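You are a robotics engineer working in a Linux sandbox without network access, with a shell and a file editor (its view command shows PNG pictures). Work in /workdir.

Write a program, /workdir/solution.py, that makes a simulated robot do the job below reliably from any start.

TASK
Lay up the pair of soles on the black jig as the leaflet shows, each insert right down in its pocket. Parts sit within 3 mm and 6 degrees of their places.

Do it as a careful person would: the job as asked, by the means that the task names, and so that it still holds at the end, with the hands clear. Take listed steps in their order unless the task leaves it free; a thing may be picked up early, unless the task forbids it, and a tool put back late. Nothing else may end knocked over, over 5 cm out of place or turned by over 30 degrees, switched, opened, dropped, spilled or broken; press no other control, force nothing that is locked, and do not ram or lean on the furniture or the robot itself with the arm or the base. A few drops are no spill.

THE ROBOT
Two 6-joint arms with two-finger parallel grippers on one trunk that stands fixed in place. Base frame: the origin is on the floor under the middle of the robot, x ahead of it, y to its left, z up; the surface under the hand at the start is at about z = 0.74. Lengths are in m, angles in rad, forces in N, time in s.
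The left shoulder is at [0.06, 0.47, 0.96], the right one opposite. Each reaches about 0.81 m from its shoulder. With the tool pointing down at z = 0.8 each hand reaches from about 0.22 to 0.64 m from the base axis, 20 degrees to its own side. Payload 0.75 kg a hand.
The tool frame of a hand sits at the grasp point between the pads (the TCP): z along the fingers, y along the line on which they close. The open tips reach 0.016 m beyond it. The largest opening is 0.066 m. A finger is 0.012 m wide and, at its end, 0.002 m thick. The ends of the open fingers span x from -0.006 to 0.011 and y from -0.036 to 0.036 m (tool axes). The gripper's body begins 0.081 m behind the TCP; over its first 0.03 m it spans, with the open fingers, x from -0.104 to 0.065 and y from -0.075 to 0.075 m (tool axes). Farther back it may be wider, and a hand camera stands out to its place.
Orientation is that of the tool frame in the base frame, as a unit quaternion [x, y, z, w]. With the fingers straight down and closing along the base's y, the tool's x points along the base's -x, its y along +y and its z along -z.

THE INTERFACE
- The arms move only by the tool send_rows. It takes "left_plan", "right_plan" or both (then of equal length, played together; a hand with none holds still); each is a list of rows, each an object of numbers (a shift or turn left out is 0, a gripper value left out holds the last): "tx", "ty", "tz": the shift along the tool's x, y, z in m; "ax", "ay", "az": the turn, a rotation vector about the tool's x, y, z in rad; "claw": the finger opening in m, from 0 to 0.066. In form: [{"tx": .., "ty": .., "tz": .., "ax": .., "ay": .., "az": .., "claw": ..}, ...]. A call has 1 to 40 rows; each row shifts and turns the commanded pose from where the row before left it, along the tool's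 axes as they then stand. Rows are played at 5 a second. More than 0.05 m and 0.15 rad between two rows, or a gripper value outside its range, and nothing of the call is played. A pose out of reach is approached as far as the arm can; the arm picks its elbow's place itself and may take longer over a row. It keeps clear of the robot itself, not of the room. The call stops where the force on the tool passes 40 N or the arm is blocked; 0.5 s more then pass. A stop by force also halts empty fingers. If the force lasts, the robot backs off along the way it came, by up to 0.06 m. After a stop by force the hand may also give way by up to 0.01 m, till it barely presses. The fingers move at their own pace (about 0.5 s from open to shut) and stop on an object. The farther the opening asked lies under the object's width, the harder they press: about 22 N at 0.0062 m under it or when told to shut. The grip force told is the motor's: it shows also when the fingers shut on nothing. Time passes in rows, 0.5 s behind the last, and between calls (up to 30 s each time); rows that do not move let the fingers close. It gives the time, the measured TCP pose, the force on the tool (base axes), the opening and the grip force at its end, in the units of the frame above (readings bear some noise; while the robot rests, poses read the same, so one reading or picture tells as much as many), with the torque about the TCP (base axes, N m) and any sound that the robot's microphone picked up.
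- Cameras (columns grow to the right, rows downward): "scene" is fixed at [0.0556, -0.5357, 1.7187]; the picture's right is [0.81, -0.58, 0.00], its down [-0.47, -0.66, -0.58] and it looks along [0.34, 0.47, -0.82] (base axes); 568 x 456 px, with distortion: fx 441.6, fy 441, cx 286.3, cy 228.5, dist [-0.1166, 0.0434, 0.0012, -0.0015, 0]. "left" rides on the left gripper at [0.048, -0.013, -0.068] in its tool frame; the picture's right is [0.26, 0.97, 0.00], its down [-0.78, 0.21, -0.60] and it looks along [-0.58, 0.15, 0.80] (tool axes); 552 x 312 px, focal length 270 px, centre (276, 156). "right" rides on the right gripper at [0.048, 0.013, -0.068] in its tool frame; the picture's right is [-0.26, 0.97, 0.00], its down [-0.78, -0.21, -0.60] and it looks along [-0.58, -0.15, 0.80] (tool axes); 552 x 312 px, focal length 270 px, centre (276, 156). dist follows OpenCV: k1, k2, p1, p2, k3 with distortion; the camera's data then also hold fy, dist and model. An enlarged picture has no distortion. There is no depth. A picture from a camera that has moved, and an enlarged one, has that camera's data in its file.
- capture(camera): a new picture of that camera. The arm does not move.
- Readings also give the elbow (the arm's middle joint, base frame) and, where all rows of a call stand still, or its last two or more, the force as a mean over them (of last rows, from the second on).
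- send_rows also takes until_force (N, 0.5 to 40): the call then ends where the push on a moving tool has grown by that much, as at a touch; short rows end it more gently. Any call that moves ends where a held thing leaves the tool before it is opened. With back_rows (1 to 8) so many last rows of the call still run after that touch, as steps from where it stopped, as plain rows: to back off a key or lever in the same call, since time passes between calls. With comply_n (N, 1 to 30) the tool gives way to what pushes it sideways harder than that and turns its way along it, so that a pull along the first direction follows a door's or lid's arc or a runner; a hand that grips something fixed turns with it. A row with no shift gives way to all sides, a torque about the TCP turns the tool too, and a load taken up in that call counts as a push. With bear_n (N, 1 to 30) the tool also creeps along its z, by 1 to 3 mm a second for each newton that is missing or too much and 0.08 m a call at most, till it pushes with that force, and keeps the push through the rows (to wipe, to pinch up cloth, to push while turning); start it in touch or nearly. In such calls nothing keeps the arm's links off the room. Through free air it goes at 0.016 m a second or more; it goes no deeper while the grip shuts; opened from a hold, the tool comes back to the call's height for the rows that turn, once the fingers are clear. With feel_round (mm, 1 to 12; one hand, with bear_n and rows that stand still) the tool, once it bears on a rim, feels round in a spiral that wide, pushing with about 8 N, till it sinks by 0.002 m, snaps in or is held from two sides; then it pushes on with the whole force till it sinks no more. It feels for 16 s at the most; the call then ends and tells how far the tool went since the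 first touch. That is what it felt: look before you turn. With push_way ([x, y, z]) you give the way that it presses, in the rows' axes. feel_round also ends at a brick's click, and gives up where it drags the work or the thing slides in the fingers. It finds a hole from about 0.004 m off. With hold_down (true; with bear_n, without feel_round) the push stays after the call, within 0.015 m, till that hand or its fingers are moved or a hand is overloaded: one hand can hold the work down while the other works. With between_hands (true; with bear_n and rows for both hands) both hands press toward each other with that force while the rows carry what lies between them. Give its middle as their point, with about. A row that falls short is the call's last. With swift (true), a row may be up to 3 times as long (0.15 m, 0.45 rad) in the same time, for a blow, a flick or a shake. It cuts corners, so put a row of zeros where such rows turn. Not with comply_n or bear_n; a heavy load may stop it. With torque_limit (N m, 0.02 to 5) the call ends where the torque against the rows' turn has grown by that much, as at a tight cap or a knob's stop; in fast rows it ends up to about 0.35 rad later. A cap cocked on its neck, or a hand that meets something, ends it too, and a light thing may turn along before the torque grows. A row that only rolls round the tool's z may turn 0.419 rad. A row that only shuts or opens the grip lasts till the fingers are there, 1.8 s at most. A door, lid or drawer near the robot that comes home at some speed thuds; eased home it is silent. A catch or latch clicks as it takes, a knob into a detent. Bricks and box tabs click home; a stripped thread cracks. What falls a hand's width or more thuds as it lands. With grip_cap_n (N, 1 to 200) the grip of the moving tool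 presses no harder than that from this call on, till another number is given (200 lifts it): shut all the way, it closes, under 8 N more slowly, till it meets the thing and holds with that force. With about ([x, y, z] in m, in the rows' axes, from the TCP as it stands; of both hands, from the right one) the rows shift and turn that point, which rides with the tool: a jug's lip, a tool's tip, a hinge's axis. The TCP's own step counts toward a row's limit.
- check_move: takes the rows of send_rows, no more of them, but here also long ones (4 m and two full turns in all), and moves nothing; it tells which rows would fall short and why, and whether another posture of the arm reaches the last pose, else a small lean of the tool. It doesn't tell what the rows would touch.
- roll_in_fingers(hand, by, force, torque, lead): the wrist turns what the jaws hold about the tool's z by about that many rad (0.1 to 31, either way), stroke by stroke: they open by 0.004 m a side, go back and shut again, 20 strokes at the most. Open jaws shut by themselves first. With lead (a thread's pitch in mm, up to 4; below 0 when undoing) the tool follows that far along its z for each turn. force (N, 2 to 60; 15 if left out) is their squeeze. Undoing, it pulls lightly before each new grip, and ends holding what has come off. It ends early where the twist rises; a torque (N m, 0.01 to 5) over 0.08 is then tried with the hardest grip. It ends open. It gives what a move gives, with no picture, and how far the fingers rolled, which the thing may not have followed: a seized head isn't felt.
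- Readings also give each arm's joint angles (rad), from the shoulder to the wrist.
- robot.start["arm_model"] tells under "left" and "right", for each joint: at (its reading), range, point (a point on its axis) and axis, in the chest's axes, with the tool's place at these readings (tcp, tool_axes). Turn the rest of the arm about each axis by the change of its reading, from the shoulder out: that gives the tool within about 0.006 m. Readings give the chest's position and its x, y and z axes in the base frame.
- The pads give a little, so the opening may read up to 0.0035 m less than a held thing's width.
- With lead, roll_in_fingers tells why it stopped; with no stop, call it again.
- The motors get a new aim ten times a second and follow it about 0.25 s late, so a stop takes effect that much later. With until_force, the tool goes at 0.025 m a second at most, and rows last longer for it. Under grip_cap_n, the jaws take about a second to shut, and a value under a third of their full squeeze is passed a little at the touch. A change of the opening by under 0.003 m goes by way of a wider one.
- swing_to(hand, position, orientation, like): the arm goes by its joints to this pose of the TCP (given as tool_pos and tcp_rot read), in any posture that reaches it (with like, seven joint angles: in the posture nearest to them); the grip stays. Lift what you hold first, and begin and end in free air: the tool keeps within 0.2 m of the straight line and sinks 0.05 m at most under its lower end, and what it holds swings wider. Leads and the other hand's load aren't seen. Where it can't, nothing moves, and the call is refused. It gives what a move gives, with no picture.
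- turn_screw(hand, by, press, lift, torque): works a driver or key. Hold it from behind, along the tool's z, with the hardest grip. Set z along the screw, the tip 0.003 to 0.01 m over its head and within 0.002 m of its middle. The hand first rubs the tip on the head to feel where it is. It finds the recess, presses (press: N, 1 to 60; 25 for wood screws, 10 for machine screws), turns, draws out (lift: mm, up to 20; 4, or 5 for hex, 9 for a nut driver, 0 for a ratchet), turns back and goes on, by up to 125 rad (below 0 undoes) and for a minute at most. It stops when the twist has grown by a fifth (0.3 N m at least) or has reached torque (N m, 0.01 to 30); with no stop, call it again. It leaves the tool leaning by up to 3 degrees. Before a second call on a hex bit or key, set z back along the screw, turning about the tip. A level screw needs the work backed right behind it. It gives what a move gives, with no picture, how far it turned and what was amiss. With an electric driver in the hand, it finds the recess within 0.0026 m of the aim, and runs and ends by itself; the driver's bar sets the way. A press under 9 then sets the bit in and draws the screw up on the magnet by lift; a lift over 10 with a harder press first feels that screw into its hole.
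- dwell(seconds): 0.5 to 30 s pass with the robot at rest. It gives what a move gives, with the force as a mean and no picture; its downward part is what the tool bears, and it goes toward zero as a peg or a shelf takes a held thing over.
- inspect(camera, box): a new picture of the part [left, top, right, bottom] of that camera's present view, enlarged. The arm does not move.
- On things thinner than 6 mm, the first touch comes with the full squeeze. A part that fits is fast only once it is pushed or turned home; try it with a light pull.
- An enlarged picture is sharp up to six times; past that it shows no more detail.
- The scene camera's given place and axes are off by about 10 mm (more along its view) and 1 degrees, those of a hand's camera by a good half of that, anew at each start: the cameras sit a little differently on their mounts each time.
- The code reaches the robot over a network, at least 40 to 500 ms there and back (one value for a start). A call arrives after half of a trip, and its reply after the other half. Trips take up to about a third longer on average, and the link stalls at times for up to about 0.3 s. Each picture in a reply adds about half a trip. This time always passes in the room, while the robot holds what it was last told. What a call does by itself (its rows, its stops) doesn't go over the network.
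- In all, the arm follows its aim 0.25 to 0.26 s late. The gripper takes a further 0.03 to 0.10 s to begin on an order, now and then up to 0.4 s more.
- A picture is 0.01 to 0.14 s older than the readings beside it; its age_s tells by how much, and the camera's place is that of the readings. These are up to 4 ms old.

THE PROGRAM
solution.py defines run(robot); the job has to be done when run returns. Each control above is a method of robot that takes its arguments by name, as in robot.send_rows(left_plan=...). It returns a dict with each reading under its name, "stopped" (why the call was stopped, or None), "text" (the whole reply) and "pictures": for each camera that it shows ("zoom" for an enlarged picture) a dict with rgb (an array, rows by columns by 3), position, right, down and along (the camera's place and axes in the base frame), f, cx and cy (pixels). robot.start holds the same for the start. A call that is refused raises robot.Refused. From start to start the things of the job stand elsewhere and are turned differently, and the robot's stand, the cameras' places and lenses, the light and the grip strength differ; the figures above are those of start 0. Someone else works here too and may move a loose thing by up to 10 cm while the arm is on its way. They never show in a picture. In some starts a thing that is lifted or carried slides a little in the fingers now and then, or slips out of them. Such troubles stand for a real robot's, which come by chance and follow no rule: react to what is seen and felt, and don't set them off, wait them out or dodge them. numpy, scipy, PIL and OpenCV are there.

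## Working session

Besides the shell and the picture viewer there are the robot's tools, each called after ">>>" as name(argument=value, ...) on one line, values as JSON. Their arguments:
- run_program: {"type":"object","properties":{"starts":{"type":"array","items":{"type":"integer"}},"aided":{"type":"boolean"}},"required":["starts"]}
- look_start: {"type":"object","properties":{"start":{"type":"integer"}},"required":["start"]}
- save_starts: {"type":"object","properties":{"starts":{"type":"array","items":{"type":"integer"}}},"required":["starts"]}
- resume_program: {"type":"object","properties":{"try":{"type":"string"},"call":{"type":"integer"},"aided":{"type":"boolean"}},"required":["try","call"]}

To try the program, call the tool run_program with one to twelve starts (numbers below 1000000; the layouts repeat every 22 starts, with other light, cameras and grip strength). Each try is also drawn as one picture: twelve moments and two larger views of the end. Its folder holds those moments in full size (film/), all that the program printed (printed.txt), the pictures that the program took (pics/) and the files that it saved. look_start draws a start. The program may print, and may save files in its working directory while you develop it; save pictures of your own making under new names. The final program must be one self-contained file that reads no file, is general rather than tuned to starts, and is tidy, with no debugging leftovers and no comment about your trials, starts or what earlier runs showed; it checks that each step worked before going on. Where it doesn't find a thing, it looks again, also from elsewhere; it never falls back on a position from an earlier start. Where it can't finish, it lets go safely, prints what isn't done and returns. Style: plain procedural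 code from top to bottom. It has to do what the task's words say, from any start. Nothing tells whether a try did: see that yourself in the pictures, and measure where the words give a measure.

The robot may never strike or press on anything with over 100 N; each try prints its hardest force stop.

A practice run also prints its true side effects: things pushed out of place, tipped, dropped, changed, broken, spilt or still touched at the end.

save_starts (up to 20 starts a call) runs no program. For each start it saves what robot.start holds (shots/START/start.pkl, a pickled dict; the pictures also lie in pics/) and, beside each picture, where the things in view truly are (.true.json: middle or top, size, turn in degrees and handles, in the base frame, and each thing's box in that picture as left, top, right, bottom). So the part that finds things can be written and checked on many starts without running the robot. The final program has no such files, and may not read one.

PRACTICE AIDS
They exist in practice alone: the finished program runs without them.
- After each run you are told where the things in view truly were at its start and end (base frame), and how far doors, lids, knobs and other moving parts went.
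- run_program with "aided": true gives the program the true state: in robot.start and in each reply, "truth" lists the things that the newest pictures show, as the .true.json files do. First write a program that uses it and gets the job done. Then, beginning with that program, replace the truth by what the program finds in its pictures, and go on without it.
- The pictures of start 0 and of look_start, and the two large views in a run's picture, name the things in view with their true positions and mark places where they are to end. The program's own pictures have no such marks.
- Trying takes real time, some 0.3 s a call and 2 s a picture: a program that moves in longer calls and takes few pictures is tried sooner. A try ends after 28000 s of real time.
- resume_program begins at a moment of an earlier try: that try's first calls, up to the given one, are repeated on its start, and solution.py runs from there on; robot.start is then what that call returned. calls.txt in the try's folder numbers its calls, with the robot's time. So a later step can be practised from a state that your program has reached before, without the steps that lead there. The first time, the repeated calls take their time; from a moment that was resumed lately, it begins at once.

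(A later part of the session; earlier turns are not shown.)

```bash
cd /workdir; sed 's/  */ /g' runs/013_start0/notes.txt | cut -c1-190
```

```text
74.3 calibrated left 9 0.23144786268182205
153.4 calibrated right 9 0.21657989085060847
165.2 likeliest left outsole [0.71, 0.46, 0.12] [0.5626 0.158 0.7391]
165.2 likeliest right outsole [0.66, 0.1, -0.05] [0.5225 0.3888 0.7389]
165.2 likeliest left midsole [0.82, 0.43, 0.17] [ 0.53 -0.2764 0.7402]
165.2 likeliest right midsole [0.85, 0.56, 0.16] [ 0.5693 -0.4199 0.7392]
165.2 likeliest cushion [0.91, 0.86, 0.36] [0.326 0.274 0.74 ]
165.2 likeliest shank [0.83, 0.82, 0.46] [0.274 0.128 0.74 ]
165.2 likeliest pad [0.95, 0.82, 0.41] [ 0.282 -0.26 0.74 ]
165.2 likeliest cushion [0.86, 0.36, 0.35] [0.362 0.116 0.74 ]
165.2 likeliest shank [0.82, 0.46, 0.46] [ 0.4901 -0.0674 0.752 ]
165.2 likeliest pad [0.82, 0.41, 0.39] [ 0.372 -0.25 0.74 ]
165.2 CHECKPOINT 70 ready
165.2 plan shank right cost 5.6 take 0.0 lean 0.42 False [ 0.35 -0.32 0.74] 3.14
199.2 look shank 1 fit 0.98 seen 1.00 [ -2.4094 0.3394 -4.255 192.7237 9.8326 -32.6582]
201.1 look shank 2 fit 0.86 seen 2.00 [-0.1372 0.7427 1.3768 59.4275 3.0137 0.5295]
207.7 blocked [1.2653 1.28 3.5818]
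210.1 plan shank right cost 12.6 take 7.0 lean 0.52 False [ 0.35 -0.32 0.74] 3.14
213.0 look shank 1 fit 1.00 seen 0.67 [ 0.5132 0.4422 -0.971 128.8649 -15.4182 5.2074]
214.8 look shank 2 fit 0.84 seen 1.67 [ -0.219 2.6192 -0.7434 326.486 13.7334 -8.4401]
222.3 CALL 86 send_rows None time_s: 222.3 left_tool_pos: [0.3285, 0.3748, 0.9898] left_tcp_rot: [0.997, -0.02, 0.072, -0.001] left_ft_force: [-0.3, -0.8, -0.2] left_torque: [0.01, 0.04, 0.0
223.3 CALL 87 send_rows None time_s: 223.3 left_tool_pos: [0.3285, 0.3748, 0.9898] left_tcp_rot: [0.997, -0.02, 0.072, -0.001] left_ft_force: [0.4, 0.0, 0.5] left_torque: [-0.04, -0.04, 0.01
223.3 blocked [-36.9496 -19.1425 32.1831]
225.3 plan shank left cost inf take inf lean 0.15 True [ 0.4616 -0.1112 0.77 ] -0.01
225.3 CHECKPOINT 88 right outsole
225.3 plan right outsole left cost 5.9 take 0.0 lean 0.61 False [ 0.4421 -0.0014 0.752 ] 1.31
240.3 look right outsole 1 fit 0.96 seen 0.85 [ 0.6328 -0.6991 -1.5933 0.8309 -0.6393 3.2685]
242.1 look right outsole 2 fit 0.97 seen 1.49 [ 0.0775 0.0186 -0.154 0.001 0.0708 -0.3933]
246.8 blocked [-1.2052 0.8868 -3.3462]
248.8 plan right outsole left cost 5.8 take 0.0 lean 0.61 False [ 0.4421 -0.0014 0.752 ] 1.31
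251.6 look right outsole 1 fit 0.97 seen 0.76 [ 0.1105 -0.1334 0.15 -0.0004 -0.0916 -2.2881]
253.4 look right outsole 2 fit 0.96 seen 1.40 [ 0.034 0.1102 -0.2947 0.0457 0.0707 -0.6231]
259.2 gripped [ 0.5935 0.4814 -0.3101] width 56.8 of 56.4
268.4 held fit 0.88 seen 0.38 [ 0.4972 1.8423 -0.586 -8.0794 -1.9603 -10.0857]
275.6 plan right outsole right cost 0.0 take 0.0 lean 0.42 True [ 0.4816 -0.1114 0.752 ] -0.01
293.7 look right outsole 1 fit 0.94 seen 0.42 [ 1.4091 -1.247 0.7652 0.0017 0.0525 39.0882]
295.5 look right outsole 2 fit 0.89 seen 0.96 [-0.0445 0.0253 -0.0141 -0.0156 0.1925 -1.8291]
301.2 gripped [0.6284 1.5613 1.1236] width 56.9 of 56.4
314.7 held fit 0.98 seen 0.37 [ 0.7338 0.3002 -0.1536 -3.084 5.7177 12.0742]
314.7 seat fit 0.87 seen 0.09 [ 0.0801 0.5164 0.1492 0.4836 -0.2371 0.7714]
316.9 held fit 0.98 seen 0.37 [ 0.0092 0.0062 -0.0618 -0.1382 1.4874 0.0936]
316.9 seat fit 0.90 seen 0.16 [ 0.0395 0.586 0.0977 0.6168 -0.0624 0.4827]
321.0 over [ 1.3571 1.8742 14.006 -1.8472 -7.6266 2.8361]
322.4 entry [ 1.2556 3.8195 11.6696 8.5138 -4.2052 2.9746]
324.0 in [ 1.4362 1.9854 4.523 14.3327 -7.4398 1.6473] depth 0.0 tips 5.7
325.4 in [ 1.5871 1.6211 3.4889 -1.1889 -9.1873 6.5056] depth 0.0 tips 5.7
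331.7 over [ 1.4067 -1.0621 13.1147 -0.2272 -1.7684 -3.0064]
333.1 entry [-0.4751 0.3358 8.4851 -0.9948 -2.2404 -1.3391]
334.7 in [-0.209 0.6124 3.2322 -1.7579 -4.7367 0.2704] depth 0.0 tips 5.7
335.9 in [ 0.9261 2.1262 3.0016 7.2819 -5.1325 6.2797] depth 0.0 tips 5.7
342.1 over [-1.5682 -0.4778 12.816 -5.7058 2.906 4.0547]
343.3 entry [-0.042 1.674 9.3347 6.9026 -2.515 0.3899]
344.9 in [ 1.8094 2.6794 3.4035 3.1729 -8.8625 5.4317] depth 0.0 tips 5.7
346.3 in [ 2.0059 2.6814 3.4017 3.1886 -8.8449 5.4406] depth 0.0 tips 5.7
352.5 over [-0.2806 -0.3684 11.986 1.858 2.5273 -2.5431]
353.7 entry [-0.6497 0.4468 9.5412 -1.9216 -4.1856 2.5535]
355.3 in [ 1.1211 2.976 5.5515 10.8647 -11.7621 7.033 ] depth 0.0 tips 5.7
356.8 in [ 1.3718 3.264 5.0599 7.412 -4.8154 6.4743] depth 0.0 tips 5.7
362.8 look right outsole 2 fit 0.96 seen 1.11 [ 5.1617 2.8924 5.1274 45.9921 -28.0125 4.2482]
362.8 RESULT right outsole right {'centre': [0.486, -0.108, 0.766], 'yaw': 0.0, 'tilt': 4, 'foot_top_z': [0.751, 0.782]}
362.8 CHECKPOINT 162 left outsole
362.8 plan left outsole left cost 0.0 take 0.0 lean 0.42 True [0.4825 0.0086 0.752 ] -0.01
368.9 look left outsole 1 fit 1.00 seen 0.67 [ 0.4225 -0.1495 0.7416 0.2069 -0.6244 3.5248]
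370.8 look left outsole 2 fit 0.98 seen 1.27 [-0.1024 0.0656 -0.1082 0.0715 0.1961 -0.4029]
378.3 gripped [-0.936 -0.9768 -0.3276] width 56.9 of 56.4
382.9 held fit 0.94 seen 0.40 [ 1.1052 -1.6527 -0.4566 -3.6347 3.7503 -3.2366]
382.9 seat fit 0.89 seen 0.20 [ 0.2991 -0.3353 -0.4057 -1.7735 0.5628 0.8481]
385.3 held fit 0.98 seen 0.40 [-0.0839 -0.0082 -0.1297 3.6525 3.0159 -0.7942]
385.3 seat fit 0.84 seen 0.35 [-0.3004 -0.121 -0.3379 -2.9031 -1.1144 2.2224]
389.8 over [ 0.4202 -0.2212 13.4712 -0.5338 -2.9237 2.3209]
391.0 entry [-0.9081 -1.4697 8.9992 -3.9671 1.1278 -0.4493]
392.6 in [-0.6131 -2.114 4.9889 -6.2012 -8.2532 -1.3821] depth 0.0 tips 3.7
394.0 in [ 0.161 -2.3682 1.3543 0.6179 -8.2657 -4.0077] depth 0.0 tips 3.7
398.6 look left outsole 2 fit 0.94 seen 1.14 [-1.3962 -0.5484 0.4167 3.0336 1.574 -3.7558]
398.6 RESULT left outsole left {'centre': [0.48, 0.01, 0.761], 'yaw': 0.0, 'tilt': 0, 'foot_top_z': [0.752, 0.771]}
398.6 CHECKPOINT 188 right midsole
398.6 plan right midsole right cost 0.2 take 0.0 lean 0.30 True [ 0.4868 -0.1081 0.7605] -0.0
408.4 look right midsole 1 fit 1.00 seen 0.65 [ 0.2435 0.0272 0.291 0.3781 -1.4121 1.2176]
410.2 look right midsole 2 fit 1.00 seen 1.39 [-0.0293 -0.1532 0.1966 0.0119 0.0079 -1.0075]
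414.7 blocked [-3.0645 0.3027 -1.7299]
416.7 plan right midsole right cost 0.2 take 0.0 lean 0.30 True [ 0.4868 -0.1081 0.7605] -0.0
418.7 look right midsole 1 fit 1.00 seen 0.85 [ 0.0755 0.1632 0.1534 0.1066 -0.2252 -0.9181]
420.5 look right midsole 2 fit 1.00 seen 1.59 [ 0.0353 -0.2895 -0.4476 -0.0904 -0.3211 -0.3594]
426.2 gripped [-0.5583 0.0409 0.137 ] width 49.9 of 49.2
431.3 held fit 0.92 seen 0.41 [ 0.6483 -0.9088 0.7384 2.5221 -3.5 7.4758]
431.3 seat fit 1.00 seen 0.04 [ 0.5166 -0.4074 0.115 0.0995 0.1226 0.4639]
433.7 held fit 0.94 seen 0.41 [-0.0218 -0.0298 0.0425 -1.5124 1.3278 0.3394]
433.7 seat fit 1.00 seen 0.04 [ 0.1943 -0.0439 0.0157 -0.0021 0.0217 0.2844]
438.0 over [ 2.7828 2.4431 18.0669 3.3669 -7.0009 -2.226 ]
439.4 entry [ 0.7457 0.6801 12.3515 2.4914 -5.0075 3.2575]
441.0 in [-0.6741 0.3335 2.855 3.3158 -1.1491 6.4561] depth 1.4 tips 9.2
442.2 in [-0.1093 -0.0976 0.8503 2.6289 4.732 0.5993] depth 1.4 tips 9.2
446.5 look right midsole 2 fit 0.99 seen 1.16 [-0.4896 -0.6365 0.211 21.807 -1.9463 -4.5704]
446.5 RESULT right midsole right {'centre': [0.486, -0.109, 0.772], 'yaw': 0.0, 'tilt': 4, 'foot_top_z': [0.755, 0.789]}
446.5 CHECKPOINT 221 left midsole
446.5 plan left midsole right cost 5.1 take 0.0 lean 0.10 False [ 0.53 -0.26 0.74] -0.26
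450.4 look left midsole 1 fit 1.00 seen 0.45 [-0.2947 0.1864 -0.8248 -1.0149 0.8907 -3.2121]
452.2 look left midsole 2 fit 1.00 seen 0.97 [-0.0864 -0.0133 -0.0459 0.0588 -0.1317 -0.6267]
457.9 gripped [-0.0596 0.2427 0.4908] width 50.0 of 49.2
466.8 held fit 0.83 seen 0.48 [ 0.9832 0.8771 -0.9728 6.0465 50.6373 -4.1547]
474.6 plan left midsole right cost 0.1 take 0.0 lean 0.52 True [0.4808 0.008 0.7554] -0.01
476.8 look left midsole 1 fit 1.00 seen 0.70 [ 1.2167 -0.1316 -0.6994 0.0019 -0.0811 4.5595]
478.6 look left midsole 2 fit 1.00 seen 1.32 [ 0.1054 0.1076 -0.1355 0.1176 -0.048 -0.2655]
484.3 blocked [2.3449 1.6476 1.4826]
486.5 plan left midsole right cost 0.1 take 0.0 lean 0.52 True [0.4808 0.008 0.7554] -0.01
488.3 look left midsole 1 fit 1.00 seen 0.70 [-0.2422 -0.1263 0.3055 -0.0934 0.0048 0.4631]
490.1 look left midsole 2 fit 1.00 seen 1.30 [-0.0947 -0.0191 0.2351 0.0568 -0.0861 -0.0469]
495.8 gripped [ 0.4499 0.0767 -0.9259] width 49.7 of 49.2
500.5 held fit 0.83 seen 0.45 [ -0.5096 2.2129 0.8576 14.1075 -10.0381 -13.5744]
500.5 seat fit 1.00 seen 0.17 [ 0.1836 0.95 0.0351 -0.1522 0.4207 -6.7751]
502.9 held fit 0.92 seen 0.45 [-0.0682 0.1312 -0.2404 4.383 1.2007 0.5463]
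502.9 seat fit 1.00 seen 0.17 [ 0.0357 0.0372 -0.0282 -0.146 0.0931 -0.6178]
507.2 over [ 0.8953 -0.1891 13.6928 2.8243 -2.2311 5.2923]
508.4 entry [ 0.2398 -2.0456 12.3493 -1.1324 0.1482 -4.0119]
510.0 in [-1.5376 -0.1959 3.396 -5.2447 1.7689 -5.2287] depth 1.9 tips 8.7
511.2 in [ 0.6027 2.2183 3.2759 5.5686 -2.6021 1.5321] depth 1.9 tips 8.7
515.9 look left midsole 2 fit 0.99 seen 1.23 [ 2.3013 1.459 0.1497 0.4569 -1.1317 7.01 ]
515.9 RESULT left midsole left {'centre': [0.482, 0.012, 0.768], 'yaw': 0.0, 'tilt': 0, 'foot_top_z': [0.756, 0.779]}
515.9 CHECKPOINT 270 right cushion
515.9 plan cushion right cost 0.0 take 0.0 lean 0.52 True [ 0.4065 -0.1118 0.7692] -0.01
518.9 look cushion 1 fit 1.00 seen 1.00 [ 0.7236 4.8864 -2.8055 224.7267 -38.4034 -6.7921]
520.6 look cushion 2 fit 0.92 seen 2.00 [ 1.0905 -0.2793 3.2815 -24.1266 -81.0857 208.1202]
530.0 gripped [ 1.437 -0.325 1.0984] width 0.0 of 34.0
533.9 plan cushion right cost 0.0 take 0.0 lean 0.42 True [ 0.4065 -0.1118 0.7692] -0.01
544.6 look cushion 1 fit 0.02 seen 0.96 [ 2.683 1.5463 -0.1868 -0.0706 0.1224 -0.0041]
544.6 likeliest cushion [0.58, 0.29, 0.27] [0.3665 0.1399 0.74 ]
544.6 plan cushion right cost 0.3 take 0.0 lean 0.61 True [ 0.4065 -0.1118 0.7692] -0.01
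546.8 look cushion 1 fit 1.00 seen 1.00 [ 1.192 -2.6365 -5.3774 -0.0065 -0.0068 -0.0786]
548.6 look cushion 2 fit 1.00 seen 2.00 [ -0.3554 0.5228 5.2203 0.0209 -0.0115 -170.4078]
553.4 blocked [-2.5521 -1.6762 -4.6728]
555.7 plan cushion right cost 0.3 take 0.0 lean 0.61 True [ 0.4065 -0.1118 0.7692] -0.01
566.6 look cushion 1 fit 1.00 seen 1.00 [ 0.751 2.574 -3.0511 194.3808 -70.0887 -12.0482]
568.4 look cushion 2 fit 1.00 seen 2.00 [ -0.2842 -1.1293 3.2792 -99.8696 50.9968 72.3904]
574.6 blocked [1.5019 1.5513 8.7221]
576.8 plan cushion right cost 0.1 take 0.0 lean 0.52 True [ 0.4065 -0.1118 0.7692] -0.01
578.8 look cushion 1 fit 0.92 seen 1.00 [ 0.2075 1.9092 -2.7709 165.7625 -25.9552 -19.9803]
580.6 look cushion 2 fit 0.95 seen 2.00 [ -0.0369 -0.327 3.5583 -28.2497 2.0669 -198.2943]
587.8 gripped [ 0.8082 -0.0503 -0.7201] width 33.1 of 34.0
593.5 held fit 0.94 seen 0.69 [ 0.4459 -0.336 -3.4379 -0.9918 4.6676 62.5029]
593.5 seat fit 1.00 seen 0.22 [-0.3245 0.3338 0.0538 0.262 -0.228 3.1143]
595.5 held fit 0.91 seen 0.71 [ 0.3319 0.4648 -1.4163 -4.1572 -15.8802 0.0038]
595.5 seat fit 1.00 seen 0.37 [-0.0585 0.2173 -0.2412 0.7738 -0.0829 -1.8618]
599.7 over [ 1.0591 2.4366 15.1795 3.3313 -1.0889 6.0074]
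601.1 entry [ 0.897 0.2242 10.5131 2.0243 -2.1031 -6.7968]
602.7 in [-1.8878 -0.2337 0.2211 -7.2065 1.9915 4.9638] depth 0.7 tips 9.9
607.9 look cushion 2 fit 0.96 seen 2.00 [ 1.035 -0.0981 -1.3643 142.8572 -146.0692 216.3795]
607.9 RESULT cushion right {'centre': [0.405, -0.113, 0.775], 'yaw': 70.0, 'tilt': 4, 'foot_top_z': [0.767, 0.782]}
607.9 CHECKPOINT 325 left cushion
607.9 plan cushion left cost 0.0 take 0.0 lean 0.42 True [0.4032 0.0135 0.7665] -0.01
614.3 look cushion 1 fit 1.00 seen 1.00 [ -2.0274 -1.3192 -6.8942 -136.4001 41.2669 -0.3304]
616.1 look cushion 2 fit 1.00 seen 2.00 [ 0.0474 0.4836 6.6081 -27.8571 16.5826 -183.1228]
622.8 gripped [-0.4088 0.4838 0.7417] width 31.8 of 34.0
624.2 CALL 335 send_rows stopped in row 5 (left hand): the held thing left the tool; the commanded pose is now the measured one time_s: 624.2 left_tool_pos: [0.3236, 0.2818, 0.7734] left_tcp
627.2 plan cushion left cost 0.0 take 0.0 lean 0.42 True [0.4032 0.0135 0.7665] -0.01
629.1 look cushion 1 fit 0.79 seen 1.00 [ -2.1712 -16.2164 -9.2311 -15.4195 -11.0445 4.7083]
630.9 look cushion 2 fit 0.58 seen 2.00 [ 0.1959 1.5592 6.2986 -2.8408 -6.6787 -236.4066]
637.5 gripped [-1.1525 -0.4285 -0.2509] width 32.4 of 34.0
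642.7 held fit 0.86 seen 0.77 [ 4.5281 0.7116 -1.0038 14.5513 -21.9027 -3.4695]
642.7 seat fit 1.00 seen 0.31 [ 0.4223 -0.7521 0.0384 0.3715 -0.543 -1.1911]
644.7 held fit 0.92 seen 0.77 [-0.1296 -0.2034 -0.6561 16.5556 6.0351 -1.426 ]
644.7 seat fit 0.98 seen 0.49 [-0.2938 0.3065 0.4722 1.2857 0.392 -2.2037]
648.9 over [-0.2942 -0.3269 13.9935 -5.2225 -4.3625 -0.3233]
650.3 entry [-0.5602 1.3337 9.2575 5.2163 1.6062 -0.235 ]
651.7 in [ 0.6388 0.3994 7.2167 2.1064 -0.275 -5. ] depth 4.3 tips 6.3
652.9 in [ 1.2877 -1.0512 6.7125 -0.9117 -6.0702 -1.6252] depth 4.3 tips 6.3
658.9 over [ 0.3323 -2.1824 16.2175 -10.7123 -6.4 -3.4238]
660.3 entry [-0.7628 0.3225 9.431 -2.0289 0.0733 4.365 ]
661.7 in [ 0.1771 0.51 8.3706 0.6533 -4.1529 0.7508] depth 4.3 tips 6.3
663.1 in [ 1.2392 -1.6363 4.793 -1.5236 -4.2551 -7.8868] depth 4.3 tips 6.3
667.9 look cushion 2 fit 0.82 seen 1.85 [ -0.7315 0.33 -1.14 -1.9895 -0.0516 -379.5571]
667.9 RESULT cushion left {'centre': [0.401, 0.014, 0.773], 'yaw': -133.0, 'tilt': 0, 'foot_top_z': [0.767, 0.779]}
667.9 CHECKPOINT 368 right shank
667.9 plan shank left cost inf take inf lean 0.15 True [ 0.4677 -0.1174 0.773 ] -0.01
```

```bash
cd /workdir && cat mk.sh && wc -l src/* *.py && cat src/a_shapes.py
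```

```text
#!/bin/bash
cd /workdir/src; cat $(ls [a-c]_*.py) dev_log.py $(ls [d-h]_*.py | grep -v dev_) "$@" > ../solution.py; python -m py_compile ../solution.py && wc -l ../solution.py
   194 src/a_shapes.py
   156 src/b_arm.py
   173 src/c_vision.py
   108 src/d_calib.py
    44 src/dev_log.py
   175 src/e_world.py
   234 src/f_plan.py
   188 src/g_handle.py
    40 src/x1.py
    40 src/x2.py
    59 src/x3.py
    33 cal2.py
    35 cal4.py
    50 jigfit.py
    25 kin.py
    16 mont.py
    17 off.py
    68 shape.py
  1331 solution.py
    25 t.py
    14 t2.py
    16 t3.py
    29 t4.py
     8 t5.py
    16 t6.py
    11 t7.py
    32 t8.py
    19 vis0.py
  3156 total
"""Lay up a pair of soles on the jig: outsoles, midsoles, cushions, shanks, pads.

The hand cameras find the jig and the parts by their edges. The jig's printed outlines
calibrate the arms. Poses are 4 x 4 matrices; lengths are in m, angles in rad.
"""
import itertools

import cv2
import numpy as np
from scipy import interpolate, ndimage, optimize
from scipy.spatial.transform import Rotation

MM = 0.001
TABLE = 0.74
HANDS = ("left", "right")


# ---------------------------------------------------------------- poses

def pose(position=(0, 0, 0), turn=(0, 0, 0)):
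    matrix = np.eye(4)
    matrix[:3, :3] = Rotation.from_rotvec(turn).as_matrix()
    matrix[:3, 3] = position
    return matrix


def spin(axis, angle):
    """Poses that turn about the x, y or z axis (0, 1, 2), for one angle or many."""
    matrix = np.tile(np.eye(4), np.shape(angle) + (1, 1))
    i, j = (axis + 1) % 3, (axis + 2) % 3
    matrix[..., i, i] = matrix[..., j, j] = np.cos(angle)
    matrix[..., j, i] = np.sin(angle)
    matrix[..., i, j] = -np.sin(angle)
    return matrix


def inverse(matrix):
    return np.linalg.inv(matrix)


def apply(matrix, points):
    return points @ np.swapaxes(matrix[..., :3, :3], -1, -2) + matrix[..., None, :3, 3]


def between(first, second):
    """Shift and turn that lead from one pose to another, in the axes of the first."""
    step = inverse(first) @ second
    turn = Rotation.from_matrix(step[..., :3, :3]).as_rotvec()
    return np.concatenate([step[..., :3, 3], turn], axis=-1)


def raised(matrix, height):
    return pose((0, 0, height)) @ matrix


def yaw_of(matrix):
    return np.arctan2(matrix[1, 0], matrix[0, 0])


def flat(matrix, height):
    """The same place and heading, lying level at this height."""
    return pose((*matrix[:2, 3], height), (0, 0, yaw_of(matrix)))


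def wrapped(angle):
    return (angle + np.pi) % (2 * np.pi) - np.pi


def length(vectors):
    return np.linalg.norm(vectors, axis=-1)


# ---------------------------------------------------------------- the shapes of the things
# Each thing has its origin in the middle of its underside. Soles point along x.

RIGHT_MIDSOLE = MM * np.array([
    (-110.8, -1.8), (-108.9, -12.2), (-103.4, -21.2), (-94.9, -27.6), (-84.8, -30.6),
    (-74.2, -31.1), (-63.5, -31.3), (-52.9, -31.6), (-42.3, -31.9), (-31.7, -32.3),
    (-21.1, -33.0), (-10.5, -34.2), (0.0, -35.4), (10.6, -36.5), (21.2, -37.1), (31.8, -37.7),
    (42.5, -38.0), (53.1, -37.5), (63.4, -35.2), (73.4, -31.5), (83.0, -26.9), (91.9, -21.2),
    (100.0, -14.2), (106.4, -5.8), (109.9, 4.2), (107.4, 14.4), (100.1, 22.1), (91.0, 27.5),
    (81.1, 31.3), (70.8, 34.0), (60.3, 35.7), (49.7, 36.4), (39.2, 35.7), (29.1, 32.2),
    (19.3, 28.2), (9.2, 24.9), (-1.0, 21.8), (-11.2, 18.9), (-21.6, 17.0), (-32.3, 16.8),
    (-42.8, 18.4), (-53.0, 21.1), (-63.3, 23.9), (-73.7, 26.0), (-84.3, 26.3), (-94.6, 23.7),
    (-103.1, 17.5), (-108.8, 8.6)])
RIM_PROFILE = MM * np.array([
    (-115, -70, -50, -30, -10, 20, 50, 80, 100, 115),
    (16.6, 16.3, 15.5, 13.7, 12.3, 11.1, 10.6, 10.9, 12.3, 15.2)])
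RIGHT_PINS = MM * np.array([
    (111, -12), (111, 21), (53.5, -47.5), (53.5, 45),
    (-88, -40.5), (-88, 34.5), (-115.5, -22.5), (-115.5, 17)])
JIG_SIZE = MM * np.array((269.6, 249.8, 12))
NEST_SPACING, PIN_HEIGHT, OUTSOLE_FLOOR = 120 * MM, 10 * MM, 3.3 * MM
FEET = {"right": 1, "left": -1}
# Length, width, corner radius and height of each insert; its pocket's middle and floor.
INSERTS = {"cushion": MM * np.array((34, 34, 17, 12)),
           "shank": MM * np.array((60, 16, 6.3, 6)),
           "pad": MM * np.array((36, 46, 12.3, 9))}
POCKETS = {"cushion": MM * np.array((-80.2, -2.4, 11)),
           "shank": MM * np.array((-18.5, -8.1, 13.5)),
           "pad": MM * np.array((50.1, -0.9, 7.5))}
# Weights on red, green and blue that come out higher on a thing than next to it.
BRIGHT, DARK = (0.3, 0.2, 0.5), (-0.4, -0.4, -0.2)
BLUE, GREEN, ORANGE = (-0.5, 0, 0.5), (-0.5, 0.7, -0.2), (0.5, 0, -0.5)


def normals(outline):
    along = np.roll(outline, -1, axis=0) - np.roll(outline, 1, axis=0)
    return along[:, ::-1] * (1, -1) / length(along)[:, None]


def sole_outline(foot, margin):
    """The outline of a midsole, counterclockwise and grown by a margin."""
    points = np.vstack([RIGHT_MIDSOLE, RIGHT_MIDSOLE[:1]]) * (1, FEET[foot])
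    curve = interpolate.CubicSpline(np.linspace(0, 1, len(points)), points, bc_type="periodic")
    outline = curve(np.arange(120) / 120)[::FEET[foot]]
    return outline + margin * normals(outline)


def rounded_outline(long, wide, radius, margin=0, count=48):
    angle = np.linspace(0, 2 * np.pi, 400) + 1e-6
    way = np.c_[np.cos(angle), np.sin(angle)]
    points = np.sign(way) * (long / 2 - radius, wide / 2 - radius) + (radius + margin) * way
    run = np.r_[0, np.cumsum(length(np.diff(points, axis=0)))]
    return interpolate.interp1d(run, points, axis=0)(np.arange(count) * run[-1] / count)


def midsole_top(x):
    return 17.6 * MM - 0.0481 * x


def rim_top(x):
    return np.interp(x, *RIM_PROFILE)


def ring(outline, top, colour, bottom=None, hole=False, line=False):
    """Edge points. With a bottom it is a wall's silhouette, with line a printed line."""
    ones = np.ones(len(outline))
    return {"top": np.c_[outline, top * ones],
            "bottom": np.c_[outline, (top if bottom is None else bottom) * ones],
            "out": np.c_[normals(outline), 0 * ones] * (-1 if hole else 1),
            "colour": np.outer(ones, colour), "line": line * ones > 0}


def shape(outline, height, rings, turns=1):
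    """A thing that looks the same in so many headings."""
    edges = {key: np.concatenate([each[key] for each in rings]) for key in rings[0]}
    return dict(edges, outline=outline, height=height * np.ones(len(outline)), turns=turns)


def outsole_shape(foot):
    outer, inner = sole_outline(foot, 3.6 * MM), sole_outline(foot, 0.45 * MM)
    top = rim_top(outer[:, 0])
    return shape(outer, top + 1.5 * MM, [ring(outer, top + 0.4 * MM, BLUE),
                                         ring(inner, top - 0.4 * MM, BLUE, hole=True)])


def midsole_shape(foot, pockets=tuple(POCKETS)):
    outline = sole_outline(foot, 0)
    top = midsole_top(outline[:, 0])
    rings = [ring(outline, top - 0.8 * MM, BRIGHT)]
    for kind in pockets:
        rim = rounded_outline(*INSERTS[kind][:3], margin=0.47 * MM, count=40)
        rim = rim + POCKETS[kind][:2] * (1, FEET[foot])
        rings.append(ring(rim, midsole_top(rim[:, 0]), BRIGHT, hole=True))
    return shape(outline, top, rings)


def insert_shape(kind, colour, turns, top_only=False):
    *size, height = INSERTS[kind]
    outline, bevel = rounded_outline(*size), 0.8 * MM
    edge = ring(outline, height - bevel, colour, bottom=bevel)
    if top_only:
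        edge = ring(rounded_outline(*size, margin=-0.4 * MM), height - 0.2 * MM, colour)
    return shape(outline, height, [edge], turns)


def jig_shape():
    board = rounded_outline(*JIG_SIZE[:2], 4 * MM, count=80) - (0.4 * MM, 0)
    rings = [ring(sole_outline(foot, 2.4 * MM) - (0, side * NEST_SPACING / 2), JIG_SIZE[2],
                  BRIGHT, line=True) for foot, side in FEET.items()]
    rings.append(ring(board, JIG_SIZE[2] - 1.7 * MM, DARK, bottom=1.7 * MM))
    return shape(board, JIG_SIZE[2], rings)


SHAPES = {"jig": jig_shape(),
          "left outsole": outsole_shape("left"), "right outsole": outsole_shape("right"),
          "left midsole": midsole_shape("left"), "right midsole": midsole_shape("right"),
          "cushion": insert_shape("cushion", GREEN, 24),
          "shank": insert_shape("shank", DARK, 2),
          "pad": insert_shape("pad", ORANGE, 2)}
SHANK_ON_DARK = insert_shape("shank", BRIGHT, 2, top_only=True)
```

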